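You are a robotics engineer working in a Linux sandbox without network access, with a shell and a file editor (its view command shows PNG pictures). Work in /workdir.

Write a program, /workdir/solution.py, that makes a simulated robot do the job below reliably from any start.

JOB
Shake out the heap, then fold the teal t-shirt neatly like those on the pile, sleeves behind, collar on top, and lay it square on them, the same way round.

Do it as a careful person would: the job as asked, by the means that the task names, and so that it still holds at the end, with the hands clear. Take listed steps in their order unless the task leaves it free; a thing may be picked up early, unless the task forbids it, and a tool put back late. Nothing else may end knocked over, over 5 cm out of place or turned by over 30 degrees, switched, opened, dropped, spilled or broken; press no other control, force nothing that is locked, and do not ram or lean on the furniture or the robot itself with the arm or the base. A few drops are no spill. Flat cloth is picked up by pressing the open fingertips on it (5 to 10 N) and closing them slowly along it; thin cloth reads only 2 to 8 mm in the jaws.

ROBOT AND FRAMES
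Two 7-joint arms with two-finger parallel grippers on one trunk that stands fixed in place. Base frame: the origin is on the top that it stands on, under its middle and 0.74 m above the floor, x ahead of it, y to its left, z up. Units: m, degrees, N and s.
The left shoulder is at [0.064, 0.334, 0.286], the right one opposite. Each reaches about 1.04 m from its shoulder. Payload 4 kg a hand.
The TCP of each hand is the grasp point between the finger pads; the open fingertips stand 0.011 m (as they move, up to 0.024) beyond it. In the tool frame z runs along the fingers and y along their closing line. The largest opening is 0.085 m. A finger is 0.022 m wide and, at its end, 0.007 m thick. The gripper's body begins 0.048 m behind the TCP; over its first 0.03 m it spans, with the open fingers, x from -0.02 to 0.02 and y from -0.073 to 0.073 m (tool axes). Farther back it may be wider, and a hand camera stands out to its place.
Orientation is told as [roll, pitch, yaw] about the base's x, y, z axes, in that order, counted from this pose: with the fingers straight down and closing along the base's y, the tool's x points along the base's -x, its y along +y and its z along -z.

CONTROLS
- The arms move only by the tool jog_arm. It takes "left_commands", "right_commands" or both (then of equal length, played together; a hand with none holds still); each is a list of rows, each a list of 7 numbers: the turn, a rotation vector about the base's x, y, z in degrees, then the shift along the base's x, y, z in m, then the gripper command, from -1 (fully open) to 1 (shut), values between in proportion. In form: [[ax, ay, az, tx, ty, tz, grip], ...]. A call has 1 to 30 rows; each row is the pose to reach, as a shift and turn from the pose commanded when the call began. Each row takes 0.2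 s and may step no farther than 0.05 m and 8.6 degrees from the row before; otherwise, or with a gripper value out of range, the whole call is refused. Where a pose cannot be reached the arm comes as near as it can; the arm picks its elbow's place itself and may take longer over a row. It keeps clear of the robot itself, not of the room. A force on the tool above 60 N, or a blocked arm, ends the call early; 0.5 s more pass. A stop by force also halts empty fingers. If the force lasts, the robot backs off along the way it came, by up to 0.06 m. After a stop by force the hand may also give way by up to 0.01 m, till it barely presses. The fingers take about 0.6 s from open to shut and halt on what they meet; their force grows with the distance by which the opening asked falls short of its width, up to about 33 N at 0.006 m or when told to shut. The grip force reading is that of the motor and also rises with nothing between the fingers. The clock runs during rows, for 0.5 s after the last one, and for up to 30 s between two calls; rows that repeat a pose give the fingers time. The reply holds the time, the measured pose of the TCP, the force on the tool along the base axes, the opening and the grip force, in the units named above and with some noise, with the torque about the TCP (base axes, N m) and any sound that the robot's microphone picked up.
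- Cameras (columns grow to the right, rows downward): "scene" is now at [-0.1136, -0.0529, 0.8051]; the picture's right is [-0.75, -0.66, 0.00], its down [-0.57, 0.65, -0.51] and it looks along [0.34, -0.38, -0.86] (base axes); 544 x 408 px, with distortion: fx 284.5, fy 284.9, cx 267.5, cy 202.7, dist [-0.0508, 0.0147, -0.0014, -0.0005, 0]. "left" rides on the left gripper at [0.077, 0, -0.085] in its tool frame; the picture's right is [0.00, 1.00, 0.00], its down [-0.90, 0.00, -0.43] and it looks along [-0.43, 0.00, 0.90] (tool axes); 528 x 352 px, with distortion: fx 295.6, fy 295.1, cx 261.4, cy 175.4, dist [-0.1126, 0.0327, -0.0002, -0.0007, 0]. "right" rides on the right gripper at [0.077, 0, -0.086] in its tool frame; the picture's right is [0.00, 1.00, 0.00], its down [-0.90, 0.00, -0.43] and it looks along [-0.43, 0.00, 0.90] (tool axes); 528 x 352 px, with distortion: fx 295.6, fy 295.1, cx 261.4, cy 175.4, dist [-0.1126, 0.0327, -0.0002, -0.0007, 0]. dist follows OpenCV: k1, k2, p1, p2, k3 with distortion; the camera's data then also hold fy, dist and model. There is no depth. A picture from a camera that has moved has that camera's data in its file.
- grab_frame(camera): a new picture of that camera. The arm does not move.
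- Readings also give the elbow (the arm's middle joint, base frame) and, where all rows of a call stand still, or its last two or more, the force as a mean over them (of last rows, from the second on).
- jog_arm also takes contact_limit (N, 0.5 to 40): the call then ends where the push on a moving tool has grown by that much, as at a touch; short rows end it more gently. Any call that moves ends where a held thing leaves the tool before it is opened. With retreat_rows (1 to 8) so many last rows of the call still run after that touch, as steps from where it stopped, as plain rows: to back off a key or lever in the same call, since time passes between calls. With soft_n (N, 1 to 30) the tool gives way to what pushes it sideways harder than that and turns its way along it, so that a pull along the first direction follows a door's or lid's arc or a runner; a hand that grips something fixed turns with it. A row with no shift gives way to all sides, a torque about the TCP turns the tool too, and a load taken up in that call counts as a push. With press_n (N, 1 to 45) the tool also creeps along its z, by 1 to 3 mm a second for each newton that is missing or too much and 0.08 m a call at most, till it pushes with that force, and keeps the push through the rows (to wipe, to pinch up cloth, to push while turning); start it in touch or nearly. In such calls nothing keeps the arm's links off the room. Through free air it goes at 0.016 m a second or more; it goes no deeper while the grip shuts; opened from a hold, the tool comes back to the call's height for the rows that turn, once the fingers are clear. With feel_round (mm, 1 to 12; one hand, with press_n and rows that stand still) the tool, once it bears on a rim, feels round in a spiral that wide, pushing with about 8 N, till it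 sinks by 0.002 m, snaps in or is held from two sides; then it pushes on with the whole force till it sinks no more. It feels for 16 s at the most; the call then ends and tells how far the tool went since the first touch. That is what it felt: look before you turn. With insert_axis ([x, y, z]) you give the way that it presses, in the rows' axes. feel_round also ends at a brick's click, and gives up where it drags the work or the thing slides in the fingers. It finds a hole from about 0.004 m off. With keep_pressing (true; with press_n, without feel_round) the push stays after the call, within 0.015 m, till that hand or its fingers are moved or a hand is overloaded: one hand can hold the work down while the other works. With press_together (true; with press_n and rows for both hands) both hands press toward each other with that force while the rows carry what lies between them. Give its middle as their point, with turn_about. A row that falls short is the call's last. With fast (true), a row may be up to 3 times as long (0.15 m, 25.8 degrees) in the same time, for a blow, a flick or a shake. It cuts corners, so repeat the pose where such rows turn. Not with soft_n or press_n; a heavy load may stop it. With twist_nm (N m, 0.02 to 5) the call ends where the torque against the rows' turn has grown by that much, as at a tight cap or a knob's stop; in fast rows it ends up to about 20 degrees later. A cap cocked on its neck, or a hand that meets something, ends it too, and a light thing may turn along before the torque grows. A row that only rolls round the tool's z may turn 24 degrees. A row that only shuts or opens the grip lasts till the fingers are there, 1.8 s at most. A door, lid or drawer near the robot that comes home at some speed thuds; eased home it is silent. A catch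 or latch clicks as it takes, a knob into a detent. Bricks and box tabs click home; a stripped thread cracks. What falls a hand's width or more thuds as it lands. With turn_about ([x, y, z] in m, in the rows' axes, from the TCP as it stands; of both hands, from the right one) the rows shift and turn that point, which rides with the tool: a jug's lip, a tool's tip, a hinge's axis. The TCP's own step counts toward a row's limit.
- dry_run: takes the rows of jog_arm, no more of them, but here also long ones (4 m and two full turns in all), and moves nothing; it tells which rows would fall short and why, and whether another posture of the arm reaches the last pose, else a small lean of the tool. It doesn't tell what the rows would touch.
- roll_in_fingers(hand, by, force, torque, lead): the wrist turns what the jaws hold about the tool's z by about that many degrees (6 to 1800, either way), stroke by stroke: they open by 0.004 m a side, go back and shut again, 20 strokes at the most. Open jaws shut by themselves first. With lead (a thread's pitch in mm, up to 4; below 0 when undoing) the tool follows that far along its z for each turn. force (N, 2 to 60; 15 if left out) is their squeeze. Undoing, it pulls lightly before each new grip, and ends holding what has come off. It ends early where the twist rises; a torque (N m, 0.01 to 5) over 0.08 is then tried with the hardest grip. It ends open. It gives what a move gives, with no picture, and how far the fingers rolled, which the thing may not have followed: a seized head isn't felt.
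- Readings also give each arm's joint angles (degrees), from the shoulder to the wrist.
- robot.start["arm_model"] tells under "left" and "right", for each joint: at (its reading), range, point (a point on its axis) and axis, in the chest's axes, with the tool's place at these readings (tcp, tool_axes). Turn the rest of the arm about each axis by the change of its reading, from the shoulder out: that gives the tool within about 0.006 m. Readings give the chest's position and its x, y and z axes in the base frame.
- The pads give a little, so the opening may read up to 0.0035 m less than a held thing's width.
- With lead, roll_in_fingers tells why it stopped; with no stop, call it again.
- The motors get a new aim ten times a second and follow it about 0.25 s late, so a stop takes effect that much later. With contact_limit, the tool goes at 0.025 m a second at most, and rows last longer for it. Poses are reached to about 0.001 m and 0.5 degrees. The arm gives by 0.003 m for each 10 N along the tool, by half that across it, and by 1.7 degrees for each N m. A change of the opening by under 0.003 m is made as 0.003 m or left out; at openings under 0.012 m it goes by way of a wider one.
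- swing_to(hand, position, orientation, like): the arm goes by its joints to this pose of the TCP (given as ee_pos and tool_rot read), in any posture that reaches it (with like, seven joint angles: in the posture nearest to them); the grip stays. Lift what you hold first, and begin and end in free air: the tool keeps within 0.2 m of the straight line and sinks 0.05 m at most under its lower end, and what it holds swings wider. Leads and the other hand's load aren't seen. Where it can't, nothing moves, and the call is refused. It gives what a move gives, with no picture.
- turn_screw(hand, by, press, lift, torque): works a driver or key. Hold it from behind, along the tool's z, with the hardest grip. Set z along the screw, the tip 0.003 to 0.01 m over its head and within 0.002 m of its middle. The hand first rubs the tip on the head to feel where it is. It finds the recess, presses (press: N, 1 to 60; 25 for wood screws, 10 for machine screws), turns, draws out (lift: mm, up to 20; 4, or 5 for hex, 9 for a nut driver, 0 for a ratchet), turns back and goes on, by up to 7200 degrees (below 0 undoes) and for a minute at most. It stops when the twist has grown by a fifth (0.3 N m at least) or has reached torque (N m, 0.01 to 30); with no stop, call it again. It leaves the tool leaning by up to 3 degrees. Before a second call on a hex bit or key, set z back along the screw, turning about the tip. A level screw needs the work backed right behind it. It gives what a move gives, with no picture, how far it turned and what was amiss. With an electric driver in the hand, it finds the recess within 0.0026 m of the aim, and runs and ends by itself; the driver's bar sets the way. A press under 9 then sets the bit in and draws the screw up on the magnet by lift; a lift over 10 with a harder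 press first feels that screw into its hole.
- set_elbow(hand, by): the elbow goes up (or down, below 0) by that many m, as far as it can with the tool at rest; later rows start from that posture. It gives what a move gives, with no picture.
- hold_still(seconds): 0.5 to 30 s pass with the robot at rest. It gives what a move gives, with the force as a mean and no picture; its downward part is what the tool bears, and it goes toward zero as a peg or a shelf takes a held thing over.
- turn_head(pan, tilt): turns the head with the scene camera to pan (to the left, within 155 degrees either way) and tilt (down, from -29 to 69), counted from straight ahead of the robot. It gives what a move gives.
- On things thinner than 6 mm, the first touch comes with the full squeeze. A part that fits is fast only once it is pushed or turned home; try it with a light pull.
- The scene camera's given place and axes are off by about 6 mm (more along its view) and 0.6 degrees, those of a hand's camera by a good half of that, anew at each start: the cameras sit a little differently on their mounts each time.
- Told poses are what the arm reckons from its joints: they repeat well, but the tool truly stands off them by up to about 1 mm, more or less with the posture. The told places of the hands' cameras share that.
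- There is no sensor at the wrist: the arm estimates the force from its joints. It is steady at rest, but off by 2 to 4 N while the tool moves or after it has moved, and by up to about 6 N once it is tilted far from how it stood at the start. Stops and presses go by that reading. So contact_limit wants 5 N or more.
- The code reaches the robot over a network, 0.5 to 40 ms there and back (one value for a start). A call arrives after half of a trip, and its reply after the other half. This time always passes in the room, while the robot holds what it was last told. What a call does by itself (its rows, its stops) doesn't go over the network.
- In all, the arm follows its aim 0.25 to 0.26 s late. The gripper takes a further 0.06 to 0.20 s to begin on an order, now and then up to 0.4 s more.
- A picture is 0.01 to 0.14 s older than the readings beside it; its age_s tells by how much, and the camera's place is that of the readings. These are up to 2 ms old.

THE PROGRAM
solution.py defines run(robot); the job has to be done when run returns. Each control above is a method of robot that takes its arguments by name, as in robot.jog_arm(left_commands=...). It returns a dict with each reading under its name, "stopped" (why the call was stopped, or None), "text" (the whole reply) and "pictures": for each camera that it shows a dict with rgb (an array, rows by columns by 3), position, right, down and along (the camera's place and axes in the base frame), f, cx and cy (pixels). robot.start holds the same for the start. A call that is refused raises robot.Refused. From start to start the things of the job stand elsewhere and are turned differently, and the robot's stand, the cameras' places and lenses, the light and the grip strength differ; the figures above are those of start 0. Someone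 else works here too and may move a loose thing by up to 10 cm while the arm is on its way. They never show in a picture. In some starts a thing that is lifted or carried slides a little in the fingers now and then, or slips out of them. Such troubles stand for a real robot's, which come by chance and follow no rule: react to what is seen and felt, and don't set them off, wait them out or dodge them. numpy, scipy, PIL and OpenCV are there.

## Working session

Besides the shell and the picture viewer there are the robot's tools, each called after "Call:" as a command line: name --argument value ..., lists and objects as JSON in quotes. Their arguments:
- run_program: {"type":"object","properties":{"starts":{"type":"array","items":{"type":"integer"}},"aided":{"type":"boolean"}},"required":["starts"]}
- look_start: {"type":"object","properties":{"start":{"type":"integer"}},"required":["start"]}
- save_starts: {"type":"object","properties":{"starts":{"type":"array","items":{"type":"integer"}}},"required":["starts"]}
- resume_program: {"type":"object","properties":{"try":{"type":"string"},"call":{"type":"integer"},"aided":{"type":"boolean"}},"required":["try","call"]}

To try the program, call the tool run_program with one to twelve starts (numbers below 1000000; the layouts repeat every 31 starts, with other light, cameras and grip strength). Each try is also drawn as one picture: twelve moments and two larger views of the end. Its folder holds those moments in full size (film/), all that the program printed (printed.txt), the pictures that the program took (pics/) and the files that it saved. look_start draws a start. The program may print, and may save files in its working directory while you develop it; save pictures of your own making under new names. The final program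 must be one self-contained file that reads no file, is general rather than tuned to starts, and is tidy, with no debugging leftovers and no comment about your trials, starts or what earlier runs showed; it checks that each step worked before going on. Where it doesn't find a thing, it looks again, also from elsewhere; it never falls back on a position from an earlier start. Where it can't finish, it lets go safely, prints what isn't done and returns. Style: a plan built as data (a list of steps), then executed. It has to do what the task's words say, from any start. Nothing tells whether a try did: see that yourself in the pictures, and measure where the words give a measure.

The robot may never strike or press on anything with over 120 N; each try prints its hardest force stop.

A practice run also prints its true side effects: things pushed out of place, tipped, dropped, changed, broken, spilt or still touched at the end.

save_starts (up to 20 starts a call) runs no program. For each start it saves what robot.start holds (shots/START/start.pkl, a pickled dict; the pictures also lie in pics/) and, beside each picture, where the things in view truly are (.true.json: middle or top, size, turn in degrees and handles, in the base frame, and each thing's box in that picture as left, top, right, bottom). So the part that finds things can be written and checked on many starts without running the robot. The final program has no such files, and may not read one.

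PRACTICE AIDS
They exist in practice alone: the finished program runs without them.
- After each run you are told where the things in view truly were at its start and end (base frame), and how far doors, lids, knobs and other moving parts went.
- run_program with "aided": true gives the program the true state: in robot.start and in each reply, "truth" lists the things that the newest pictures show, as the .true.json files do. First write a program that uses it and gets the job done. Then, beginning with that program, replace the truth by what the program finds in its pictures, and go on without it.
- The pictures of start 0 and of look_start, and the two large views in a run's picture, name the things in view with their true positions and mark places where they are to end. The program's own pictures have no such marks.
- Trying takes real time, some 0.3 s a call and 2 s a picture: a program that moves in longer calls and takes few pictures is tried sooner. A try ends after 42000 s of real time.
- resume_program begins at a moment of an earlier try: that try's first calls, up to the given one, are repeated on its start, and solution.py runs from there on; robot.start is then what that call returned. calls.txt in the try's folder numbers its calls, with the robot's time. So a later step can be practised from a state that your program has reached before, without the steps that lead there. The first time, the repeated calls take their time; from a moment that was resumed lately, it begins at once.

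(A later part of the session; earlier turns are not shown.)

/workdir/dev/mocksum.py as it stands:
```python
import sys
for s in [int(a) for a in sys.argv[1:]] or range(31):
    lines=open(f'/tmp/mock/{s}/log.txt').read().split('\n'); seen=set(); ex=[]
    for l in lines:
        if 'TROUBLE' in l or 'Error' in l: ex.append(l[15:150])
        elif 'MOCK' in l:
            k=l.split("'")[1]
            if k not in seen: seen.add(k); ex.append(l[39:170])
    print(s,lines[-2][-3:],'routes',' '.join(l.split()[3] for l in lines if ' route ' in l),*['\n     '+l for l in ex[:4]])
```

```bash
cd /workdir/src; sed -n 261,490p f_steps.py; cat g_plan.py
```

```text
        rig.raise_elbows()
        hold = self.stretch(lay)
        for _ in range(1 if hold[4] > 0.25 else 2):
            self.shake(hold, 0.012)
        lay = replace(lay, width=hold[4] - 0.008)
        rig.follow(self.route_on(lay.lay_keys(self.pile, hold[3])), 1)
        self.laid = lay.frame
        return hold[4]

    def shake_by(self, corners, lay):
        grips = np.array([corner.point + (0.022 + self.deeper) * corner.inward for corner in corners])
        route, count = min((lay.route(order, self.pile, 60) for order in (grips, grips[::-1])),
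                           key=lambda option: option[0].cost)
        self.shake_and_lay(lay, route, count)

    def run_tracks(self, tracks, firm=True):
        route = solve_either(tracks, self.pile)
        self.grasp(route, firm)
        self.rig.follow(route, 2)

    def push_pile(self, goal):
        route = solve_either([push_track(self.pile, goal)])
        self.rig.approach(route)
        self.rig.follow(route, 1)
        self.pile = replace(self.pile, origin=self.pile.at(self.pile.of(goal.origin)[0]))

    def let_go(self):
        """Put down what the hands hold, open them and raise them clear of the cloth."""
        rig = self.rig
        holding = [hand for hand in HANDS if rig.holds(hand)]
        keys = {}
        for hand in HANDS:
            pose = rig.pose(hand)
            here = Key(pose[:3], pose[3], max(rig.gap[hand], 0.035), pose[4:])
            keys[hand] = [replace(here, point=lifted(pose[:2], max(pose[2], HOVER)))] * 4
            if hand in holding:
                low = replace(here, point=lifted(pose[:2], min(pose[2], 0.1)), gap=0.0)
                keys[hand] = [low] + release_keys(low, 0.035)
        rig.play(rig.rows(self.route_on(keys), 1))
        if holding:
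            self.around = ring(np.mean([rig.pose(hand)[:2] for hand in holding], 0), 0.3)

    # ---- steps

    def rest(self):
        if not self.rig.travel({hand: self.rig.rests(hand)[2] for hand in HANDS}):
            raise Trouble("the arms don't get to their rests")

    def calibrate(self):
        points = self.survey()
        for hand in HANDS:
            home = SHOULDER[hand][:2]
            out = points[np.argmin(np.abs(norm(points - home) - 0.4) + 0.5 * norm(points - points.mean(0)))] - home
            self.rig.calibrate(hand, home + np.clip(norm(out), 0.36, 0.44) * unit(out))

    def find(self):
        points = self.survey()
        view, _ = self.look(points, height=0.03)
        if not (self.pile and self.pile_stands(view)):
            near = (self.pile or view.frame).origin
            view, whole = self.look_for_folded(points, near, least_print=PRINT_AREA)
            self.measure_pile(view.xy[whole].mean(0))
        self.collar = None
        self.around = bounds(view.xy[self.shirt_in(view) & ~view.covered_by(self.pile, 0.025)], 0.04)
        self.place = plan_pile_place(self.pile)
        self.flat_lays = plan_flat_lays(self.table, self.pile, self.place)
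        self.shaken_lay = self.flat_lays and plan_shaken_lay(self.table, self.pile, self.flat_lays)
        if not self.shaken_lay:
            raise Trouble('there is no room to spread the shirt')

    def unfold(self):
        """Lift the shirt by its collar and lay it back where it was folded."""
        self.shake_by(self.collar, min(self.flat_lays.values(), key=lambda lay: lay.cost).from_collar())
        self.refolds += 1

    def shake_out(self):
        view, shirt = self.look_at_shirt()
        if self.laid:
            self.shake_by(self.sleeve_tips(), replace(self.shaken_lay, drop=0.39))
        else:
            self.shake_by(self.farthest_corners(view, shirt), self.shaken_lay)

    def spread(self):
        view, shirt = self.look_at_shirt(self.laid.angle)
        if not self.pile_stands(view):
            raise Trouble('the pile has been moved', 'find')
        hem = self.hem_corners()
        face_up = self.front_is_up(view, shirt, Frame(hem.mean(0), bearing(hem[0] - hem[1]) - 90))
        _, lay, route, count = spreads(hem, face_up, self.flat_lays, self.pile, self.deeper)
        if not lay:
            raise Trouble('the hem lies where the hands cannot get at it', 'shake')
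        self.taut = self.shake_and_lay(lay, route, count) / lay.width
        self.flat, self.laid = lay.frame, Frame(lay.frame.at(lay.run), lay.frame.angle + 180)
        self.on_pile = raised_by(self.pile, lay.frame) > 0

    def measure_flat(self):
        view, shirt = self.look_at_shirt(self.flat.angle)
        way = hem_way(view.xy[::4, ::4][(shirt & (self.on_pile | ~view.covered_by(self.pile, 0.012)))[::4, ::4]],
                      self.flat.angle)
        if abs(way - self.flat.angle) > 20:
            self.laid = Frame(self.laid.origin, way + 180)
            raise Trouble("it wasn't held by its hem", 'shake')
        self.align(self.flat.at(BODY))
        for _ in range(2):
            lower = [self.laid.origin] * 3 if self.on_pile else self.middles(BODY)
            self.align(np.vstack([[find_neck(self.outline, self.flat)] * 3, lower]))
        widths = np.array([self.out(1, s) + self.out(-1, s) for s in (0.06, 0.12, 0.25, 0.3, 0.36)])
        least = np.array([0.22, 0.31, 0.27, 0.27, 0.26]) - raised_by(self.pile, self.flat)
        length = np.mean([self.hem_at(side, 0.1) for side in (1, -1)]) + raised_by(self.pile, self.flat)
        if length < 0.38 or (widths < least).any() or abs(self.taut - 1) > 0.11:
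            raise Trouble("the shirt doesn't lie flat", 'shake')
        s, t = self.flat.of(view.xy)
        if view.area(view.printed & shirt & (s < 0.22) & (np.abs(t) < 0.1)) > PRINT_AREA / 2:
            raise Trouble('the shirt lies face up', 'shake' if self.on_pile else 'spread')

    def edge(self, side, station, crease):
        """Where a side's edge can be pinched on the table, and the crease to fold it about."""
        out = np.nan_to_num(self.out(side, station), nan=0.13)
        s, t = self.flat.of(self.table.within(self.flat.at(station, side * out), 0.006))
        return s, side * t - self.deeper, crease

    def fold_side(self, side):
        hem, edges = self.hem_at(side, 0.1), []
        for s, seen_at, inset in zip((SLEEVE_AT, hem - 0.018), (0.18, hem - 0.038), CREASES):
            crease = self.pile.width / 2 - inset
            wide = self.out(-side, seen_at) - crease            # the other side, if it is folded
            if abs(wide) < 0.035 and not self.on_pile:
                crease -= 0.7 * wide
            edges.append(self.edge(side, s, crease))
        self.run_tracks(side_tracks(self.flat, side, edges, self.pile), firm=False)
        self.collar = collar_points(Frame(self.flat.origin, self.flat.angle + 180), 0.0)
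        self.look_at_shirt(self.flat.angle)

    def trim(self):
        """Tuck in what still sticks out beyond the strip's sides."""
        def excess(side, s):
            return np.nan_to_num(self.out(side, s)) - half - ground(self.pile, self.flat.at(s)) / 2

        half = self.pile.width / 2
        for _ in range(2):
            if not self.on_pile:
                self.align(self.middles(BODY))
            most, side, station = max((excess(side, s), side, s)
                                      for side in (1, -1) for s in np.arange(0.04, 0.42, 0.01))
            if most < 0.01:
                return
            edge = self.edge(side, station, half - 0.015)
            self.run_tracks(side_tracks(self.flat, side, [edge], self.pile), firm=False)
            self.look_at_shirt(self.flat.angle)

    def fold_half(self):
        self.align_strip()
        s, t = self.flat.of(self.outline)
        shoulders = []
        for side in (1, -1):
            edge = np.nan_to_num(self.out(side, 0.05), nan=1)
            out = min(np.clip(edge - 0.014, *SHOULDERS_OUT), edge - 0.004)
            shoulders.append((s[np.abs(t - side * out) < 0.003].min() + self.deeper / 2, side * out))
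        self.run_tracks(half_tracks(self.flat, shoulders, self.pile))
        middle = self.pile if self.on_pile else Frame(self.flat.at(FOLDED_AT), self.flat.angle)
        self.around, self.stackings = ring(middle.origin, 0.18), 0
        self.collar = collar_points(middle, self.pile.length / 2)

    def fetch_pile(self):
        """See where the pile stands now, and draw it nearer if one hand can't reach it there."""
        before = self.pile
        self.measure_pile(before.origin)
        if norm(self.pile.origin - before.origin) > MOVED:
            self.place = plan_pile_place(self.pile)
        if abs(self.pile.of(self.place.origin)[0]) > 0.04:
            self.home = self.home or self.pile
            self.push_pile(self.place)
            self.measure_pile(self.pile.origin)

    def measure_folded(self):
        view, _ = self.look_at_shirt(self.flat.angle, 0.018)
        outline = view.outline(self.folded_in(view, self.flat.at(FOLDED_AT)))
        box = fit_box(outline, self.flat.angle)
        self.collar = collar_points(box, box.length / 2)
        if abs(box.length - self.pile.length - LONGER) > 0.024 or not -0.05 < box.width - self.pile.width < 0.01:
            raise Trouble("it hasn't come out the size of those on the pile", 'unfold')
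        s, t = box.of(outline)
        left, right = (np.percentile(side * t[s < -box.length / 4], 92) for side in (1, -1))
        box = replace(box, origin=box.at(0.0, (left - right) / 2), width=left + right)
        self.folded = towards_print(box, view.locate(self.pile_view, box)[0])

    def look_at_stack(self):
        """The frame of the shirt on the pile, how unlike the pile's print it is and how far it sticks out."""
        pile = self.pile
        self.around, self.on_pile = ring(pile.origin, 0.19), True
        self.collar = collar_points(pile, pile.length / 2)
        view, whole = self.look_for_folded(self.around, pile.origin, pile.angle, pile.top + 0.018)
        return *view.locate(self.pile_view, pile), pile.outside(view.outline(whole)).max()

    def measure_stacked(self):
        top, _, overhang = self.look_at_stack()
        if overhang > 0.06:
            raise Trouble('it hangs over the pile', 'unfold')
        box = replace(self.pile, origin=self.pile.at(LONGER / 2), length=self.pile.length + LONGER)
        self.folded = towards_print(box, top)

    def stack(self):
        self.run_tracks(carry_tracks(self.folded, self.pile, self.deeper), firm=False)
        self.stackings += 1

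    def check_stack(self):
        """A shirt that lies badly is laid down once more, and then folded anew."""
        top, misfit, overhang = self.look_at_stack()
        along, aside = self.pile.of(top.at(np.array([0.0, self.pile.length / 2])))
        faults = {'something sticks out': overhang / 0.021,
                  "it lies off the pile's edges": max(abs(along[0]) / 0.02, abs(aside[0]) / 0.023),
                  "its collar isn't in the middle": abs(aside[1]) / 0.028,
                  'it lies askew': abs(wrap(top.angle - self.pile.angle)) / 8.5,
                  "it isn't smooth": misfit / 0.28}
        worst = max(faults, key=faults.get)
        if faults[worst] > 1 + 0.08 * self.refolds:
            raise Trouble(worst, 'top' if self.stackings < 2 else 'unfold')

    def return_pile(self):
        for _ in range(2):
            if self.home is None or abs(self.pile.of(self.home.origin)[0]) < 0.04:
                return
            self.push_pile(self.home)
            pile = self.pile
            view, whole = self.look_for_folded(ring(pile.origin, 0.19), pile.origin, pile.angle, pile.top)
            self.pile = replace(pile, origin=view.xy[whole].mean(0))


# ---------------------------------------------------------------- the plan

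@dataclass
class Step:
    name: str
    aim: str
    action: object
    fallback: str               # the step to go back to, unless the trouble names another
    arguments: tuple = ()
    needed: object = bool       # whether the job, as it stands, calls for the step


def beside_pile(job):
    """Where there is no room beside it, the shirt is folded on the pile itself."""
    return not job.on_pile


PLAN = [
    Step('ready', 'bring the arms into their working posture', Job.rest, 'cameras'),
    Step('cameras', "find how the hands' cameras sit", Job.calibrate, 'find'),
    Step('find', 'find the heap and the pile', Job.find, 'find'),
    Step('unfold', 'undo a fold that went wrong', Job.unfold, 'shake', needed=lambda job: job.collar),
    Step('shake', 'shake out the heap', Job.shake_out, 'shake'),
    Step('room', 'have the pile where it stood', Job.return_pile, 'spread', needed=lambda job: job.home),
    Step('spread', 'lay the shirt out face down', Job.spread, 'shake'),
    Step('measure', 'see that it lies flat', Job.measure_flat, 'shake'),
    Step('left side', 'fold one side and its sleeve onto the back', Job.fold_side, 'measure', (1,)),
    Step('right side', 'fold the other side onto the back', Job.fold_side, 'unfold', (-1,)),
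    Step('trim', 'tuck in what sticks out', Job.trim, 'half'),
    Step('half', 'fold it in half, collar on top', Job.fold_half, 'unfold'),
    Step('fetch', 'have the pile within reach of both hands', Job.fetch_pile, 'fetch', needed=beside_pile),
    Step('size', "see that it has the pile's size", Job.measure_folded, 'unfold', needed=beside_pile),
    Step('top', 'see how it lies on the pile', Job.measure_stacked, 'unfold', needed=lambda job: job.on_pile),
    Step('stack', 'lift it by its fold and lay it square on the pile', Job.stack, 'size'),
    Step('check', 'see that it lies square on the pile', Job.check_stack, 'unfold'),
    Step('return', 'leave the pile where it stood', Job.return_pile, 'return', needed=lambda job: job.home),
    Step('clear', 'take the hands away', Job.rest, 'clear'),
]
MOST_SETBACKS = 12


def run(robot):
    job, names = Job(robot), [step.name for step in PLAN]
    index = setbacks = 0
    while index < len(PLAN):
        step = PLAN[index]
        try:
            if step.needed(job):
                step.action(job, *step.arguments)
            index, job.deeper = index + 1, 0.0
        except Trouble as trouble:
            setbacks += 1
            with suppress(Trouble):
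                job.let_go()
            if setbacks > MOST_SETBACKS:
                with suppress(Trouble):
                    job.return_pile()
                left = [later.aim for later in PLAN[index:] if later.needed(job)]
                print(f'Giving up, as {trouble}. Not done:', '; '.join(left))
                return
            if isinstance(trouble, Missed) and job.deeper < 0.03:
                job.deeper += 0.012
            else:
                index, job.deeper = names.index(trouble.then or step.fallback), 0.0
```

```bash
cd /workdir/src; cat d_vision.py
```

```text
# ---------------------------------------------------------------- seeing

CLOTH_HEIGHT = 0.008        # of a lying edge, as seen from above
NECKLINE = np.array([(0, 0.009), (0.025, 0.007), (0.047, 0), (0.058, 0.009), (0.085, 0.021)])   # out, down
SHIRT_SHAPE = np.array([(-0.21, 0.055), (-0.19, 0.095), (-0.15, 0.17), (-0.1, 0.215), (-0.04, 0.2),
                        (-0.02, 0.16), (0.22, 0.16)])       # from its middle to the hem, and out


def behind_fingers(x, y):
    """Which rays of a hand camera may end on its open fingers."""
    return ((y > 0.10 + 0.6 * np.maximum(np.abs(x) - 0.49, 0))
            & (np.abs(x) > 0.28 + 0.45 * np.maximum(y - 0.28, 0)))


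class Picture:
    """A camera's picture, and which of its pixels aren't covered by the robot."""

    def __init__(self, data, balls, radii, on_hand, error=(0.0, 0.0)):
        self.data, self.axes = data, np.array([data['right'], data['down'], data['along']]).T
        self.position = data['position'] - self.axes[:, :2] @ error
        self.rgb = np.ascontiguousarray(data['rgb']).astype(np.float32)
        height, width = self.rgb.shape[:2]
        self.clear = np.zeros((height, width), np.float32)
        self.clear[2:-2, 2:-2] = 1
        depths = (balls - self.position) @ self.axes[:, 2]
        for pixel, depth, radius in zip(self.pixels(balls), depths, radii):
            if depth > 0.15 and pixel[0] > -9999:
                size = data['f'] * radius / depth
                cv2.circle(self.clear, (int(pixel[0]), int(pixel[1])), int(1.15 * size), 0, -1)
        if on_hand:
            rows, columns = np.indices((height, width))
            self.clear[behind_fingers((columns - data['cx']) / data['f'],
                                      (rows - data['cy']) / data['f'])] = 0

    def pixels(self, points):
        data, local = self.data, (points - self.position) @ self.axes
        x, y = np.moveaxis(local[..., :2] / np.maximum(local[..., 2:], 1e-3), -1, 0)
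        k1, k2, p1, p2, k3 = data.get('dist', np.zeros(5))
        r = x * x + y * y
        grown = 1 + r * (k1 + r * (k2 + r * k3))
        u = data['f'] * (x * grown + 2 * p1 * x * y + p2 * (r + 2 * x * x)) + data['cx']
        v = data.get('fy', data['f']) * (y * grown + p1 * (r + 2 * y * y) + 2 * p2 * x * y) + data['cy']
        return np.where((r < 2.2)[..., None], np.stack([u, v], -1), -9999).astype(np.float32)


class TopView:
    """A picture redrawn from above on a level plane, in a frame's rows (s) and columns (t)."""

    def __init__(self, picture, frame, height=CLOTH_HEIGHT, half=0.42, cell=0.002):
        self.picture, self.frame, self.height, self.cell = picture, frame, height, cell
        self.ticks = np.arange(-half, half, cell)
        self.xy = frame.at(self.ticks[:, None], self.ticks[None, :])
        pixels = picture.pixels(lifted(self.xy, height))
        self.rgb = cv2.remap(picture.rgb, pixels, None, cv2.INTER_LINEAR)
        self.clear = cv2.remap(picture.clear, pixels, None, cv2.INTER_NEAREST) > 0
        self.inside = cv2.remap(np.ones_like(picture.clear), pixels, None, cv2.INTER_LINEAR) > 0.99
        red, green, blue = np.moveaxis(np.log(cv2.GaussianBlur(self.rgb, (0, 0), 0.8) + 6), -1, 0)
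        self.green_over_red, self.green_over_blue = green - red, green - blue

    def morph(self, mask, operation, radius):
        size = 2 * max(1, round(radius / self.cell)) + 1
        disc = cv2.getStructuringElement(cv2.MORPH_ELLIPSE, (size, size))
        return cv2.morphologyEx(mask.astype(np.uint8), operation, disc) > 0

    @cached_property
    def teal(self):
        """Cells of the shirts' colour, cut halfway between that and what lies around it."""
        cool = (self.green_over_red > 0.3) & (np.abs(self.green_over_blue) < 0.4) & self.inside
        core = self.morph(cool, cv2.MORPH_ERODE, 0.012)
        if not core.any():
            return core
        depth, hue = np.median(self.green_over_red[core]), np.median(self.green_over_blue[core])
        near = np.abs(self.green_over_blue - hue) < 0.3
        teal = (self.green_over_red > max(0.4 * depth, 0.2)) & near & self.inside
        return self.morph(teal, cv2.MORPH_OPEN, 0.004)

    @cached_property
    def cloth(self):
        """Teal cells, the print's blue, purple, red and green ones, and all that they enclose."""
        over_red, over_blue = self.green_over_red, self.green_over_blue
        vivid = ((over_blue < -0.3) | (over_red < -0.45) & (over_blue < 0.2)
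                 | (over_red > 0.6) & (over_blue > 0.25))
        vivid = self.morph(vivid & self.clear, cv2.MORPH_OPEN, 0.004)
        vivid &= self.morph(self.teal, cv2.MORPH_DILATE, 0.025)
        return ndimage.binary_fill_holes(self.morph(self.teal | vivid, cv2.MORPH_CLOSE, 0.004))

    @cached_property
    def printed(self):
        return self.morph(self.cloth & ~self.teal & self.clear, cv2.MORPH_OPEN, 0.008)

    @cached_property
    def lower_print(self):
        """The print's blue, purple and red dots, which nothing on the table looks like."""
        return self.morph(self.printed & (self.green_over_blue < 0.2), cv2.MORPH_OPEN, 0.006)

    def pieces(self, mask, least=0.002):
        """The connected parts of a mask that have some area, largest first."""
        labels, _ = ndimage.label(mask)
        areas = np.bincount(labels.ravel())[1:] * self.cell ** 2
        return [labels == i + 1 for i in np.argsort(-areas) if areas[i] > least]

    def garments(self):
        """The cloth, parted into the things that it makes up even if they touch; largest first."""
        cores, count = ndimage.label(self.morph(self.cloth, cv2.MORPH_ERODE, 0.04))
        joined_up, _ = ndimage.label(self.cloth)
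        nearest = cores[tuple(ndimage.distance_transform_edt(
            cores == 0, return_distances=False, return_indices=True))]
        parts = [(nearest == i) & np.isin(joined_up, joined_up[cores == i])
                 for i in range(1, count + 1)]
        return sorted(parts, key=lambda part: -part.sum())

    def area(self, mask):
        return mask.sum() * self.cell ** 2

    def places_at(self, height):
        """Where the rays through the cells meet another level."""
        eye = self.picture.position
        return eye[:2] + (self.xy - eye[:2]) * (eye[2] - height) / (eye[2] - self.height)

    def covered_by(self, box, margin):
        """The cells that a box stands on or hides."""
        return np.any([box.outside(self.places_at(z)) < margin
                       for z in (self.height, box.top / 2, box.top)], 0)

    def detail(self):
        """The fine changes of brightness and colour."""
        layers = np.dstack([np.log(self.rgb.mean(-1) + 6), self.green_over_red, self.green_over_blue])
        fine, coarse = (cv2.GaussianBlur(layers, (0, 0), blur / self.cell) for blur in (0.003, 0.008))
        return np.clip(fine - coarse, -0.15, 0.15) * self.morph(self.clear, cv2.MORPH_ERODE, 0.015)[..., None]

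    def shift_from(self, other, most=0.035):
        """By how much things lie elsewhere than in another view, and how alike the two are then."""
        cells = round(most / self.cell)
        fits = cv2.matchTemplate(self.detail(), other.detail()[cells:-cells, cells:-cells], cv2.TM_CCORR_NORMED)
        shift = self.cell * (np.array(np.unravel_index(fits.argmax(), fits.shape)) - cells)
        return self.frame.at(*shift) - self.frame.origin, fits.max()

    def locate(self, earlier, about):
        """Where an earlier view's frame would have to lie for its print to fall on this one's."""
        cells = earlier.morph(earlier.printed, cv2.MORPH_DILATE, 0.008)[::2, ::2]
        s, t = earlier.frame.of(earlier.xy[::2, ::2][cells])
        now = np.dstack([self.green_over_red, self.green_over_blue])
        then = np.dstack([earlier.green_over_red, earlier.green_over_blue])[::2, ::2][cells]
        now, then = now - np.median(now[self.teal], 0), then - np.median(
            np.dstack([earlier.green_over_red, earlier.green_over_blue])[earlier.teal], 0)
        best, ticks = about, np.arange(-6, 7)
        for shift, turn in ((0.012, 6.0), (0.002, 1.0)):
            origins = best.at(shift * ticks[:, None], shift * ticks[None, :]).reshape(-1, 1, 2)
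            angles = best.angle + turn * ticks
            misfit = np.array([
                np.minimum(norm(self.sample(now, Frame(origins, angle).at(s, t)) - then), 0.8).mean(-1)
                for angle in angles])
            i, j = np.unravel_index(misfit.argmin(), misfit.shape)
            best = Frame(origins[j, 0], angles[i])
        return best, misfit.min()

    def outline(self, mask):
        """The edge of a mask's largest part, anticlockwise, about a cell from point to point."""
        contours, _ = cv2.findContours(mask.astype(np.uint8), cv2.RETR_EXTERNAL, cv2.CHAIN_APPROX_NONE)
        columns, rows = max(contours, key=cv2.contourArea)[:, 0].T
        points = ndimage.gaussian_filter1d(self.xy[rows, columns], 1.2, axis=0, mode='wrap')
        x, y = points.T
        return points if (x * np.roll(y, -1) - y * np.roll(x, -1)).sum() > 0 else points[::-1]

    def sample(self, mask, xy):
        index = np.round((np.stack(self.frame.of(xy)) - self.ticks[0]) / self.cell).astype(int)
        return mask[tuple(np.clip(index, 0, len(self.ticks) - 1))]


@dataclass
class Corner:
    point: np.ndarray
    inward: np.ndarray


def corners(outline, reach=11):
    """The outward corners of an outline."""
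    before, after = (unit(np.roll(outline, shift, 0) - outline) for shift in (reach, -reach))
    angle = (bearing(before) - bearing(after)) % 360
    sharp = (angle == ndimage.minimum_filter1d(angle, 2 * reach, mode='wrap')) & (angle < 150)
    return [Corner(outline[i], unit(before[i] + after[i])) for i in np.flatnonzero(sharp)]


def fit_box(outline, angle, swing=10):
    """The rectangle round an outline, turned from the given angle till the sides run along it."""
    def crookedness(way):
        s, t = Frame(np.zeros(2), way).of(outline)
        total = 0.0
        for along, across in ((s, t), (t, s)):
            middle = np.abs(across - (across.max() + across.min()) / 2) < 0.38 * np.ptp(across)
            high = along > (along.max() + along.min()) / 2
            total += sum(((side - side.mean()) ** 2).sum()
                         for side in (along[middle & ~high], along[middle & high]) if len(side))
        return total
    frame = Frame(np.zeros(2), min(angle + np.arange(-swing, swing + 0.1, 0.5), key=crookedness))
    low, high = np.percentile(frame.of(outline), (0.5, 99.5), axis=1)
    return Box(frame.at(*(low + high) / 2), frame.angle, *(high - low))


def find_neck(outline, flat):
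    """The middle of a flat shirt's collar: where its upper edge best follows a neckline."""
    s, t = flat.of(outline)
    ticks, across, middles = (np.arange(-most, most + 1e-3, 0.002) for most in (0.16, 0.08, 0.07))
    edge = np.where(np.abs(t - ticks[:, None]) < 0.002, s, s.min() + 0.1).min(-1)
    necklines = [np.interp(np.abs(across) / wider, *NECKLINE.T) + slant * across
                 for wider in (0.85, 1.0, 1.15) for slant in np.linspace(-0.16, 0.16, 17)]
    misfit = np.interp(middles[:, None] + across, ticks, edge) - np.array(necklines)[:, None]
    misfit = np.minimum(np.abs(misfit - np.median(misfit, -1, keepdims=True)), 0.008)
    return flat.at(s.min(), middles[misfit.mean(-1).min(0).argmin()])


def hem_way(points, assumed):
    """The way from collar to hem: as assumed, unless a shirt's shape fits far better otherwise."""
    shifts = np.array(list(itertools.product(np.arange(-3, 4) * 0.015, repeat=2)))

    def covered(turn):
        s, t = Frame(points.mean(0) + shifts[:, None], assumed + turn).of(points)
        return (np.abs(t) < np.interp(s, *SHIRT_SHAPE.T, 0, 0)).mean(-1).max() + 0.04 * (abs(turn) < 20)
    return assumed + max(np.arange(-180, 180, 15), key=covered)


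def table_edges(picture, angle):
    """The rectangle at this angle whose edges best part the wooden top from the floor."""
    view = TopView(picture, Frame(np.zeros(2), angle), 0.0, half=1.1, cell=0.005)
    red_less, blue_less = view.green_over_red, view.green_over_blue
    yellow = blue_less + 1.5 * red_less
    teal = view.morph((red_less > 0.45) & view.inside, cv2.MORPH_OPEN, 0.01)
    ring = (view.morph(teal, cv2.MORPH_DILATE, 0.05) & ~view.morph(teal, cv2.MORPH_DILATE, 0.015)
            & view.inside)
    wood = np.percentile(blue_less[ring], 80)
    wooden = (blue_less > wood - 0.22) & (red_less < 0.12) & view.inside
    beyond = view.inside & (red_less < 0.15)
    steps = {}
    for axis, sign in itertools.product((0, 1), (-1, 1)):
        def moved(image, cells):
            return np.roll(image, sign * cells, axis)
        step = (moved(yellow, 2) + moved(yellow, 3) - moved(yellow, -2) - moved(yellow, -3)) / 2
        step = np.clip(step, -0.12, 0.12) * (
            moved(wooden, 2) & moved(wooden, 3) & moved(beyond, -2) & moved(beyond, -3)
            & (moved(blue_less, -2) > wood / 3))
        steps[axis, sign] = step.T if axis else step
    cells, middle = np.argwhere(teal), len(view.ticks) // 2
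    cells = cells[np.abs(cells - np.median(cells, 0)).max(1) < 72]
    inner_low = np.minimum(np.percentile(cells, 3, axis=0), middle - 12).astype(int)
    inner_high = np.maximum(np.percentile(cells, 97, axis=0) - 4, middle + 12).astype(int)
    low, high, support = np.maximum(inner_low - 32, 0), inner_high + 16, np.zeros((2, 2))
    for axis in (0, 1) * 3:
        down, up = (steps[axis, sign][:, low[1 - axis]:high[1 - axis]].sum(1) for sign in (-1, 1))
        low[axis] = 5 + np.argmax(down[5:inner_low[axis]])
        high[axis] = inner_high[axis] + np.argmax(up[inner_high[axis]:-5])
        support[:, axis] = down[low[axis]], up[high[axis]]
    ends = view.ticks[np.array([low, high])]
    unseen = support.argmin()           # the far end of the table is out of sight
    ends.flat[unseen] = -0.27 if unseen < 2 else 0.27
    return (support.sum() - support.min(),
            Box(view.frame.at(*ends.mean(0)), angle, *(ends[1] - ends[0])))


def find_table(picture):
    def best(angles):
        return max((table_edges(picture, angle) for angle in angles), key=lambda pair: pair[0])[1]
    return best(best(np.arange(-44, 46, 2.0)).angle + np.arange(-1.5, 1.6, 0.5))


def farthest(values, places, place):
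    """The most of an outline's positive values at a place across it; NaN where it has a gap."""
    near = (np.abs(places - place) < 0.004) & (values > 0.03)
    return values[near].max() if near.any() else np.nan
```

```bash
cd /workdir/src; cat z_dev.py; cat t_mock.py; cd ..; python3 dev/mocksum.py | grep -E '^[0-9]'
```

```text
# ================================================================ DEV
import time, traceback
_LOG=open('log.txt','w',buffering=1); _T0=time.time(); _JOB=[None]; _N=[0]; _STEP=['']; _CALLS=[0]; _RESUME=[None]
def _r(x):
    if isinstance(x,np.ndarray): return np.round(x,3).tolist()
    if isinstance(x,(float,np.floating)): return round(float(x),3)
    return x
def log(*a):
    t=_JOB[0].rig.state['time_s'] if _JOB[0] else 0
    print('%6.1f %5.0f'%(t,time.time()-_T0),*[_r(x) for x in a],file=_LOG)
def _hands(rig):
    return ' '.join('%s w%.4f g%.0f z%.3f F%s'%(h[0],rig.state[h+'_width'],rig.state[h+'_gripper_force'],rig.state[h+'_ee_pos'][2],rig.state[h+'_contact_force']) for h in HANDS)
_call=Rig.call
def _call2(self,name,**a):
    try: out=_call(self,name,**a)
    except Trouble as e: log('   REFUSED',name,a.get('hand'),_r(np.array(a.get('position',0))),str(e)[:260]); raise
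    _CALLS[0]+=1
    if out.get('stopped'): log('   STOP',name,out['stopped'][:120])
    for l in out.get('text','').split('\n'):
        if name!='set_elbow' and 'out of reach' in l or 'sound' in l or 'heard' in l or 'short' in l: log('   NOTE',l[:200])
    if name=='set_elbow' or name=='swing_to' and self.elbow_drift(a['hand'])>0.03: log('  ',name,a['hand'],self.elbow_drift(a['hand']),self.state[a['hand']+'_joint angles'])
    if name=='jog_arm':
        for h in HANDS:
            e=norm(Arm(h,self.pose(h)).elbow-self.state[h+'_elbow'])
            if e>0.13 and h+'_commands' in a: log('   elbow off',h,e,'twist',round(float(Arm(h,self.pose(h)).twist)),self.state[h+'_joint angles'])
    if name=='grab_frame' and self.state.get(a['camera']+'_ee_pos',[0,0,1])[2]>0.22:
        for t in out.get('truth') or []:
            if t['name']=='teal t-shirt': log('   truth own',t['own_corners'],'neck',t['neck'],'top',t['top_z'],'open',t['lies_open'],*(['corners',t['corners']] if _STEP[0] in ('size','top','check','return') else []))
    return out
Rig.call=_call2
def _after(cls,name,f):
    g=getattr(cls,name)
    def w(self,*a,**k):
        out=g(self,*a,**k); f(self,out,*a,**k); return out
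    setattr(cls,name,w)
_after(Rig,'work_fingers',lambda s,o,h,g,**k:len(g)>1 and log('   regrip',_hands(s)))
_after(Rig,'pinch',lambda s,o,*a,**k:log('   pinched',_hands(s)))
_after(Job,'stretch',lambda s,o,*a:log('   taut',o[4],_hands(s.rig)))
_after(Job,'measure_pile',lambda s,o,*a:log('   pile',s.pile.origin,s.pile.angle,s.pile.length,s.pile.width,s.pile.top))
_fb=fit_box
def fit_box(*a):
    f=_fb(*a); log('   box',f.origin,f.angle,f.length,f.width,'sticks',f.outside(a[0]).max()); return f
_after(Job,'front_is_up',lambda s,o,*a:log('   front up',o))
_after(Rig,'feel_height',lambda s,o,*a:log('   felt',o))
_app=Rig.approach
def _app2(self,route):
    log('   route %.1f'%route.cost,*['%s at %s yaw %.0f lean %.0f/%.0f'%(h[0],_r(p[1,:2]),p[1,3],norm(p[1,4:]),norm(p[:,4:]).max()) for h,p in route.poses.items()])
    if _JOB[0] is not None and getattr(_JOB[0],'_view',None) is not None:
        v,name=_JOB[0]._view; im=cv2.imread(name)
        if im is not None:
            for h,p in route.poses.items():
                def px(xy): return tuple(int(round((v.ticks[-1]-c)/v.cell)) for c in v.frame.of(xy)[::-1])
                d=0.022*heading(p[1,3]+90); cv2.line(im,px(p[1,:2]-d),px(p[1,:2]+d),(0,0,255) if h=='left' else (255,0,255),1)
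                cv2.circle(im,px(p[1,:2]),2,(0,0,255),-1)
            cv2.imwrite(name,im)
    return _app(self,route)
Rig.approach=_app2
def _saved(job,out,*a,**k):
    v=out[0]; _N[0]+=1; name='v%02d_%s.png'%(_N[0],_STEP[0].replace(' ',''))
    im=v.rgb[...,::-1].astype(np.uint8).copy(); im[~v.clear]//=2
    if job.pile is not None: im[(np.abs(job.pile.outside(v.xy))<0.001)&(np.indices(im.shape[:2]).sum(0)%6<2)]=(0,255,255)
    cv2.imwrite(name,im[::-1,::-1]); job._view=(v,name); log('   look',name,out[1],'eye',v.picture.position)
_after(Job,'look',_saved)
def _widths(job,*a,**k):
    s,t=job.flat.of(job.outline)
    log('   outline s',s.min(),s.max(),' '.join('%.2f:%.0f/%.0f'%(st,-1000*job.out(-1,st),1000*job.out(1,st)) for st in (0.03,0.06,0.12,0.18,0.24,0.3,0.36,0.4)))
_after(Job,'fold_side',_widths); _after(Job,'measure_flat',_widths); _after(Job,'align_strip',_widths); _after(Job,'calibrate',lambda j,o:log('   cameras',{h:_r(e) for h,e in j.rig.camera_error.items()})); _after(TopView,'shift_from',lambda v,o,*a:log('   shifted',*o)); _after(Job,'trim',_widths)
_after(Job,'shift_under',lambda s,o,*a:log('   shift',a[0],o))
import pickle,dataclasses
def _pack(x):
    if dataclasses.is_dataclass(x): return ('DC',type(x).__name__,{k:_pack(v) for k,v in vars(x).items()})
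    if isinstance(x,TopView): return ('TV',dict(x.picture.data,position=x.picture.position),x.picture.clear>0,_pack(x.frame),x.height,-x.ticks[0],x.cell)
    if isinstance(x,dict): return {k:_pack(v) for k,v in x.items()}
    if isinstance(x,list): return [_pack(v) for v in x]
    return x
def _unpack(x):
    if isinstance(x,tuple) and x and isinstance(x[0],str) and x[0]=='DC':
        c=globals()[x[1]]; names={f.name for f in dataclasses.fields(c)}; return c(**{k:_unpack(v) for k,v in x[2].items() if k in names})
    if isinstance(x,tuple) and x and isinstance(x[0],str) and x[0]=='TV':
        p=Picture(x[1],BODY_BALLS[:1,:3],[0],False); p.clear=x[2].astype(np.float32); return TopView(p,_unpack(x[3]),x[4],x[5],x[6])
    if isinstance(x,dict): return {k:_unpack(v) for k,v in x.items()}
    if isinstance(x,list): return [_unpack(v) for v in x]
    return x
def _dump(job,name):
    pickle.dump(_pack({k:v for k,v in dict(vars(job),_cam=job.rig.camera_error).items() if k not in ('rig','_view')}),open(name,'wb'))
def resume(run,call,step,**over):
    def load(job):
        vars(job).update(_unpack(pickle.load(open('/workdir/runs/%s/state_%03d.pkl'%(run,call),'rb')))); vars(job).update(over); job.rig.camera_error=getattr(job,'_cam',{}); _CALLS[0]=call
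    _RESUME[0]=(load,step)
def _trace(rig,tag):
    out=rig.robot.grab_frame(camera='scene'); _CALLS[0]+=1; _N[0]+=1
    cv2.imwrite('s%02d_%s.png'%(_N[0],tag),np.array(out['pictures']['scene']['rgb'])[...,::-1])
    t=[t for t in out.get('truth') or [] if t['name']=='teal t-shirt']
    log('   trace',tag,*[(h[0],_r(rig.pose(h)[:3]),_r(rig.pose(h)[3:].round())) for h in HANDS],*[(k,t[0][k]) for k in ('centre','neck','corners') if t])
class _Over(Exception): pass
_CAP=[1e9]; _END=[None,False]
for _s in PLAN:
    def _mk(st):
        def act(job,*a):
            _JOB[0]=job
            if _RESUME[0]:
                if _RESUME[0][1]!=st.name: return None
                _RESUME[0][0](job); _RESUME[0]=None
            if job.rig.state['time_s']>_CAP[0] and st.name not in ('check','return','clear'): raise _Over()
            if _END[0]==st.name and _END[1]: raise _Over()
            if st.name=='check': _END[1]=True
            _STEP[0]=st.name; log('STEP',st.name,'after call',_CALLS[0]); _dump(job,'state_%03d.pkl'%_CALLS[0])
            try: return getattr(job,name)(*a)
            except Trouble as e: log('TROUBLE',e,'->',e.then,_hands(job.rig)); raise
            except _Over: raise
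            except Exception: log(traceback.format_exc()); raise
        name=st.action.__name__; return act
    _s.action=_mk(_s); _s.needed=(lambda need,name:lambda job:_RESUME[0][1]==name if _RESUME[0] else need(job))(_s.needed,_s.name)
_IDS=@IDS@
def which(robot):
    t=[t for t in robot.start.get('truth') or [] if 'folded' in t['name']]
    if not t: return -1
    return min(_IDS,key=lambda s:np.abs(np.array(_IDS[s])-t[0]['centre'][:2]).sum())
_run=run
def run(robot):
    if 'variant' in globals(): variant(which(robot))
    try: _run(robot)
    except _Over: log('TIME CAP')
    log('END')
def _aim(job,*a,**k):
    log('   lays',{k:(_r(v.frame.origin),_r(v.frame.angle),v.forward,_r(v.run),_r(v.cost)) for k,v in dict(job.flat_lays,shaken=job.shaken_lay).items() if v},'place',job.place.origin)
_after(Job,'find',_aim)
def _close(job,*a,**k):
    rig,pile=job.rig,job.pile
    if not hasattr(rig.robot,'dry_run'): return
    opts=[(float(Arm(h,p).strain(pile))+abs(w)/60+abs(l-30)/10,h,p) for h in HANDS for w in (0,30,-30,60,-60) for l in (30,15,0)
          for p in [np.r_[pile.at(0.09)+(0.05+l/300)*heading(pile.angle+w),0.15+(30-l)/500,pile.angle+w,l*heading(pile.angle+w)]]]
    c,h,p=min(opts,key=lambda o:o[0])
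    if rig.travel({h:p,other_hand(h):rig.rests(other_hand(h))[2]}):
        cv2.imwrite('close%02d.png'%_N[0],rig.picture(h).rgb[...,::-1].astype(np.uint8))
        q=p.copy(); q[2]+=0.1; rig.swing(h,q)
_cs=Job.check_stack; _FORCE=[0,'unfold']
def _cs2(job):
    try: _cs(job)
    finally:
        with suppress(Trouble):
            v,p=job.view,job.pile; top,mis=v.locate(job.pile_view,p)
            log('   RESULT',tuple(round(float(x),3) for x in (p.outside(v.outline(job.folded_in(v,p.origin))).max(),*p.of(top.origin),wrap(top.angle-p.angle),mis)))
        if _CLOSE[0]: _close(job)
    if _FORCE[0]: _FORCE[0]-=1; raise Trouble('forced',_FORCE[1])
Job.check_stack=_cs2; _CLOSE=[True]
"""python3 t_mock.py starts... : runs ../solution.py (dev build) on a kinematic mock"""
import sys,os,time,pickle,glob,json; sys.path.insert(0,'/workdir/dev')
from common import truth,load,loadpic
import numpy as np, cv2
SRC=open('/workdir/solution.py').read()
TAB=pickle.load(open('/workdir/dev/tables.pkl','rb'))
HEAP=np.array([(0.13,0),(0.11,0.05),(0.085,0.055),(0.06,0.08),(0.02,0.065),(-0.04,0.06),(-0.08,0.045),(-0.07,0.015),(-0.12,0.005),(-0.095,-0.075),(-0.075,-0.07),(-0.05,-0.087),(0.03,-0.095),(0.08,-0.075)])
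def half(p): return np.array(list(p)+[(s,-t) for s,t in p[::-1]])
FLAT=half([(0.008,0),(0,0.055),(0.02,0.095),(0.06,0.16),(0.11,0.22),(0.18,0.2),(0.19,0.16),(0.415,0.16)])
SHAKEN=half([(0.03,0),(0.03,0.16),(0.22,0.165),(0.27,0.21),(0.33,0.21),(0.28,0.08),(0.24,0)])
DOTS=[((0.0,0),(230,225,50)),((0.02,-0.034),(40,170,90)),((0.06,-0.034),(45,125,220)),((0.08,0),(140,80,200)),((0.06,0.034),(200,60,65)),((0.02,0.034),(240,130,70))]
def terms(G,a,pile):
    g=type('g',(),G)
    body=g.gap_between(a.balls[...,:-1,:],g.ARM_RADII[:-1],g.BODY_BALLS[:,:3],g.BODY_BALLS[:,3])
    own=(g.norm(a.balls[...,:7,:]-a.shoulder)-g.ARM_RADII[:7]-0.07).min(-1)
    low=(a.balls[...,2:6,2]-g.ARM_RADII[2:6]).min(-1)
    return 'span %.2f bend %.0f twist %.0f rad %.2f body %.3f own %.3f low %.3f'%(a.span,a.bend,a.twist,a.radius,body,own,low)
def mock(s):
    os.makedirs(f'/tmp/mock/{s}',exist_ok=True); os.chdir(f'/tmp/mock/{s}')
    for f in glob.glob('*.png'): os.remove(f)
    G={}; exec(SRC,G); g=type('g',(),G); Frame,R=G['Frame'],G['Rotation']
    tr=truth(s); p=[t for t in tr if 'folded' in t['name'] and t['centre'][2]>0.02][0]
    pile=G['Box'](np.array(p['centre'][:2]),p['yaw']+90,0.222,0.184,0.04)
    oc=np.array([t for t in tr if t['name']=='teal t-shirt'][0]['own_corners'])[:,:2]
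    W=dict(frame=Frame(oc[2:].mean(0),G['bearing'](oc[3]-oc[2])),poly=HEAP,dots=None,taut=0.41)
    class Refused(Exception): pass
    class Rob:
        def __init__(self):
            self.start=dict(load(s),truth=tr); self.st={k:v for k,v in self.start.items() if k not in ('pictures','truth')}; self.t=0; self.cpu=time.process_time()
        def axes(self,h): return R.from_euler('xyz',self.st[h+'_tool_rot'],degrees=True).as_matrix()*[-1,1,-1]
        def put(self,h,pos,ax):
            st=self.st; st[h+'_ee_pos']=list(map(float,pos)); st[h+'_tool_rot']=R.from_matrix(ax*[-1,1,-1]).as_euler('xyz',degrees=True).tolist()
            lean=np.degrees(np.arccos(np.clip(-ax[2,2],-1,1)))*G['unit'](-ax[:2,2]); pose=np.r_[pos-G['tcp_shift'](ax),0,lean]
            x,y,_=ax[:,0]@G['tool_axes'](pose); pose[3]=-np.degrees(np.arctan2(y,x)); a=G['Arm'](h,pose)
            st[h+'_elbow']=a.elbow.tolist(); st[h+'_joint angles']=[0,10,0,90,0,80,float(a.twist)*(-1 if h=='left' else 1)]
            return a
        def out(self,dt,stopped=None,**k):
            self.t+=dt+time.process_time()-self.cpu; self.st['time_s']=self.t; o=dict(self.st,stopped=stopped,text='',**k); self.cpu=time.process_time(); return o
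        def swing_to(self,hand,position,orientation,like):
            a=self.put(hand,position,R.from_euler('xyz',orientation,degrees=True).as_matrix()*[-1,1,-1]); return self.out(5)
        def set_elbow(self,**k): return self.out(2)
        def turn_head(self,**k): return self.out(1)
        def hold_still(self,seconds): return self.out(seconds)
        def jog_arm(self,fast=False,press_n=None,contact_limit=None,**k):
            c={h[:-9]:np.array(v) for h,v in k.items() if h.endswith('_commands')}; n=len(next(iter(c.values()))); m=3 if fast else 1; stopped=None
            base={h:(np.array(self.st[h+'_ee_pos']),self.axes(h)) for h in c}
            for h,rows in c.items():
                if len(rows)!=n or n>30: raise Refused('count')
                r=np.vstack([np.zeros(7),rows]); q=R.from_rotvec(r[:,:3],degrees=True)
                if np.linalg.norm(np.diff(r[:,3:6],axis=0),axis=1).max()>0.05*m or np.degrees((q[1:]*q[:-1].inv()).magnitude()).max()>8.6*m: raise Refused('step too far')
            worst=0
            for i in range(n):
                A={h:self.put(h,base[h][0]+c[h][i,3:6],R.from_rotvec(c[h][i,:3],degrees=True).as_matrix()@base[h][1]) if h in c else self.put(h,np.array(self.st[h+'_ee_pos']),self.axes(h)) for h in ('left','right')}
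                v=[float(A[h].strain(None if G['_STEP'][0] in ('fetch','return') else pile)) for h in A]+[float(A['left'].crowding(A['right'].balls))]
                if max(v)>worst: worst=max(v); why=np.round(v,1).tolist(),i,n,G['_STEP'][0],terms(G,A['left' if v[0]>v[1] else 'right'],pile)
                if contact_limit and len(c)==1 and self.st[list(c)[0]+'_ee_pos'][2]<0.067: h=list(c)[0]; self.st[h+'_ee_pos'][2]=0.066; stopped='force'; break
                if contact_limit and len(c)==2 and np.linalg.norm(np.subtract(self.st['left_ee_pos'],self.st['right_ee_pos']))>W['taut']-0.035: stopped='force'; break
            if worst>4: G['log']('   MOCK strain l,r,crowd',why)
            for h in c:
                gap=(1-c[h][-1,6])*0.0425; self.st[h+'_width']=max(gap,0.006); self.st[h+'_gripper_force']=30 if gap<1e-4 else 0
            return self.out(0.2*n+0.5+(2 if press_n or contact_limit else 0),stopped)
        def grab_frame(self,camera):
            if camera=='scene': return self.out(0,pictures=self.start['pictures'])
            t=time.process_time()
            d=dict(self.start['pictures'][camera]); ax=self.axes(camera); ca=ax@G['HAND_CAMERA_AXES']; ca/=np.linalg.norm(ca,axis=0)
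            d.update(position=np.array(self.st[camera+'_ee_pos'])+ax@G['HAND_CAMERA'],right=ca[:,0],down=ca[:,1],along=ca[:,2])
            im=np.zeros_like(d['rgb']); im[:]=(190,155,105); d['rgb']=im; P=G['Picture'](d,np.zeros((0,3)),[],False,{'left':(0.004,-0.006),'right':(-0.007,0.002)}[camera])
            def poly(xy,z,col):
                xy=np.vstack([np.linspace(a,b,12) for a,b in zip(xy,np.roll(xy,-1,0))]); px=P.pixels(G['lifted'](xy,z)); px=px[px[:,0]>-9000]
                if len(px)>2: cv2.fillPoly(im,[np.round(px*16).astype(np.int32)],col,cv2.LINE_AA,4)
            def dots(f,z):
                for (a,b),col in DOTS: poly(G['ring'](f.at(a,b),0.018),z,col)
            poly(pile.at(*(np.array([(1,1),(1,-1),(-1,-1),(-1,1)])*[0.111,0.092]).T),0.03,(65,170,170)); dots(Frame(pile.at(-0.015),pile.angle+180),0.04)
            xy=W['frame'].at(*W['poly'].T); z=W.get('z',0.008)
            poly(xy,z,(65,170,170))
            if W['dots']: dots(W['dots'],z)
            self.cpu+=time.process_time()-t
            return self.out(0,pictures={camera:d})
    Rob.Refused=Refused
    J=G['Job']; sal=J.shake_and_lay
    def sal2(self,lay,*a,**k):
        W['taut']=lay.width+0.01; o=sal(self,lay,*a,**k); W.update(frame=lay.frame if lay.run<0.35 else Frame(lay.frame.at(0.035),lay.frame.angle),poly=SHAKEN if lay.run<0.35 else FLAT if lay.run>0.42 else np.where(FLAT[:,:1]>0.185,FLAT*[0.93,0.92],FLAT),dots=None,z=0.008)
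        if lay.width<0.2: W.update(frame=Frame(lay.frame.at(lay.run+0.01),lay.frame.angle+180),poly=FLAT*[1,0.72])
        if lay.run<0.35 and ((self.rig_first_left_is_3)==lay.forward): W['dots']=Frame(lay.frame.at(0.2),lay.frame.angle+180)
        return o
    J.shake_and_lay=sal2
    pin=G['Rig'].pinch
    def pin2(self,route,*a,**k):
        job=G['_JOB'][0]; step=G['_STEP'][0]
        if os.environ.get('KEYS')==step:
            for h,ps in route.poses.items():
                for q in ps: a_=G['Arm'](h,q); G['log']('   MOCK key',h[0],np.round(q[:3],2).tolist(),np.round(q[3:]).tolist(),round(float(a_.strain(pile)),1),terms(G,a_,pile))
        if step=='shake': job.rig_first_left_is_3=bool(np.linalg.norm(route.poses['left'][1,:2]-oc[3])<0.06) if W['poly'] is HEAP else bool(W['frame'].of(route.poses['left'][1,:2])[1]>0)
        if 'side' in step:
            k_=1 if 'left' in step else -1; q=W['poly'].copy(); q[:,1]=k_*np.minimum(k_*q[:,1],0.092); W['poly']=q
        if step=='half':
            f=Frame(pile.at(-0.38),pile.angle) if job.on_pile else W['frame']; W.update(frame=Frame(f.at(0.38),f.angle),poly=np.array([(1,1),(1,-1),(-1,-1),(-1,1)])*[0.117,0.088],dots=Frame(f.at(0.365),f.angle+180),z=0.06 if job.on_pile else 0.02)
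        if step=='stack': W.update(frame=pile,dots=Frame(pile.at(-0.015),pile.angle+180),z=0.06)
        return pin(self,route,*a,**k)
    G['Rig'].pinch=pin2
    pp=J.push_pile
    def pp2(self,goal):
        pp(self,goal); pile.origin=self.pile.origin
        if G['_STEP'][0]=='return': W.update(dots=Frame(pile.at(-0.015),pile.angle+180))
    J.push_pile=pp2
    ron=J.route_on
    def ron2(self,keys):
        r=ron(self,keys)
        if os.environ.get('KEYS')=='on':
            for h,ps in r.poses.items():
                for q in ps: a_=G['Arm'](h,q); G['log']('   MOCK key',h[0],np.round(q[:3],2).tolist(),np.round(q[3:]).tolist(),round(float(a_.strain(pile)),1),terms(G,a_,pile))
        return r
    J.route_on=ron2
    try: G['run'](Rob())
    except Exception as e:
        import traceback; G['log']('CRASH',traceback.format_exc())
    return s
if __name__=='__main__':
    from multiprocessing import Pool
    cv2.setNumThreads(1)
    L=[int(a) for a in sys.argv[1:]] or list(range(31))
    for s in Pool(2).imap(mock,L):
        lines=open(f'/tmp/mock/{s}/log.txt').read().split('\n')
        print(s,'t',lines[-2].split()[0] if lines[-2].split() else '','routes',' '.join(l.split()[3] for l in lines if ' route ' in l),*['\n     '+l[15:190] for l in lines if 'TROUBLE' in l or 'MOCK' in l or 'Error' in l])
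0 END routes 0.0 10.7 6.2 1.6 1.2 27.5 0.0 19.1 38.9 3.7 0.0 6.2 1.6 1.2 27.5 0.0 19.1 0.0 
1 END routes 0.0 10.3 4.1 0.8 0.4 10.5 10.9 16.5 2.5 4.1 0.8 0.4 10.5 10.9 
2 END routes 0.0 3.1 7.8 0.7 1.4 11.1 12.5 15.1 3.8 7.8 0.7 1.4 11.1 12.5 
3 END routes 0.0 9.5 6.2 0.2 0.4 14.7 11.1 58.1 2.2 6.2 0.2 0.4 14.7 11.1 
4 END routes 0.0 5.0 4.9 0.7 2.7 11.4 11.0 16.8 4.1 4.9 0.7 2.7 11.4 11.0 
5 END routes 0.0 2.5 4.0 2.8 1.8 14.9 67.7 20.6 0.9 6.7 0.6 1.2 10.3 15.9 
6 END routes 0.0 11.9 3.5 0.2 0.3 8.2 10.2 15.5 1.4 3.5 0.2 0.3 8.2 10.2 
7 END routes 0.0 2.1 4.4 7.1 3.1 10.4 14.5 147.7 
8 END routes 0.0 1.3 4.4 6.4 3.1 10.2 15.7 166.8 
9 END routes 0.0 2.0 4.6 7.6 3.5 10.6 14.8 40.7 2.7 8.1 0.8 0.8 17.0 15.8 
10 END routes 0.0 1.3 6.0 11.4 3.6 10.5 16.9 157.4 
11 END routes 0.0 9.3 251.3 7.3 251.3 7.3 251.3 7.3 251.3 7.3 251.3 7.3 251.3 7.3 251.3 7.3 251.3 7.3 251.3 7.3 251.3 7.3 251.3 7.3 251.3 7.3 251.3 
12 END routes 0.0 2.3 3.9 8.3 3.4 8.8 16.0 50.5 2.4 3.9 8.3 3.4 8.8 16.0 
13 END routes 0.0 4.6 3.3 3.9 2.1 7.3 62.9 27.6 1.8 7.4 0.8 1.2 12.1 15.4 
14 END routes 0.0 8.6 4.1 1.6 1.7 10.0 10.2 162.4 
15 END routes 0.3 18.3 6.1 0.9 0.5 14.1 75.8 343.0 
16 END routes 0.0 12.2 4.7 0.4 0.2 8.6 10.7 13.8 1.9 4.7 0.4 0.2 8.6 10.7 
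17 END routes 0.0 1.5 5.0 13.8 3.1 9.6 16.9 19.2 1.4 8.0 0.9 1.4 12.7 12.6 
18 END routes 0.0 13.3 4.2 0.4 0.6 10.4 10.5 16.1 2.2 4.2 0.4 0.6 10.4 10.5 
19 END routes 1.2 1.8 6.3 0.6 0.4 16.0 26.0 288.2 
20 END routes 0.0 2.5 4.5 13.6 3.9 10.8 15.1 110.1 
21 END routes 0.0 10.1 4.6 0.8 3.1 11.3 10.9 18.0 3.7 4.6 0.8 3.1 11.3 10.9 
22 045 routes 0.0
23 045 routes 0.0
24 END routes 0.0 3.0 4.0 7.7 3.3 7.9 15.8 
25 END routes 0.0 1.7 5.4 7.1 3.0 7.8 15.3
26 END routes 0.0 7.8 4.8 0.6 1.9 10.6 11.6
27 END routes 0.0 2.4 3.9 2.8 1.2 8.5 16.5
28 END routes 0.0 13.0 7.7 0.2 0.6 12.5 32.7 
29 END routes 0.3 4.2 8.1 1.0 1.1 9.1 0.8 14.7 0.0
30 END routes 0.0 7.8 6.5 0.6 1.7 7.3 14.1
```

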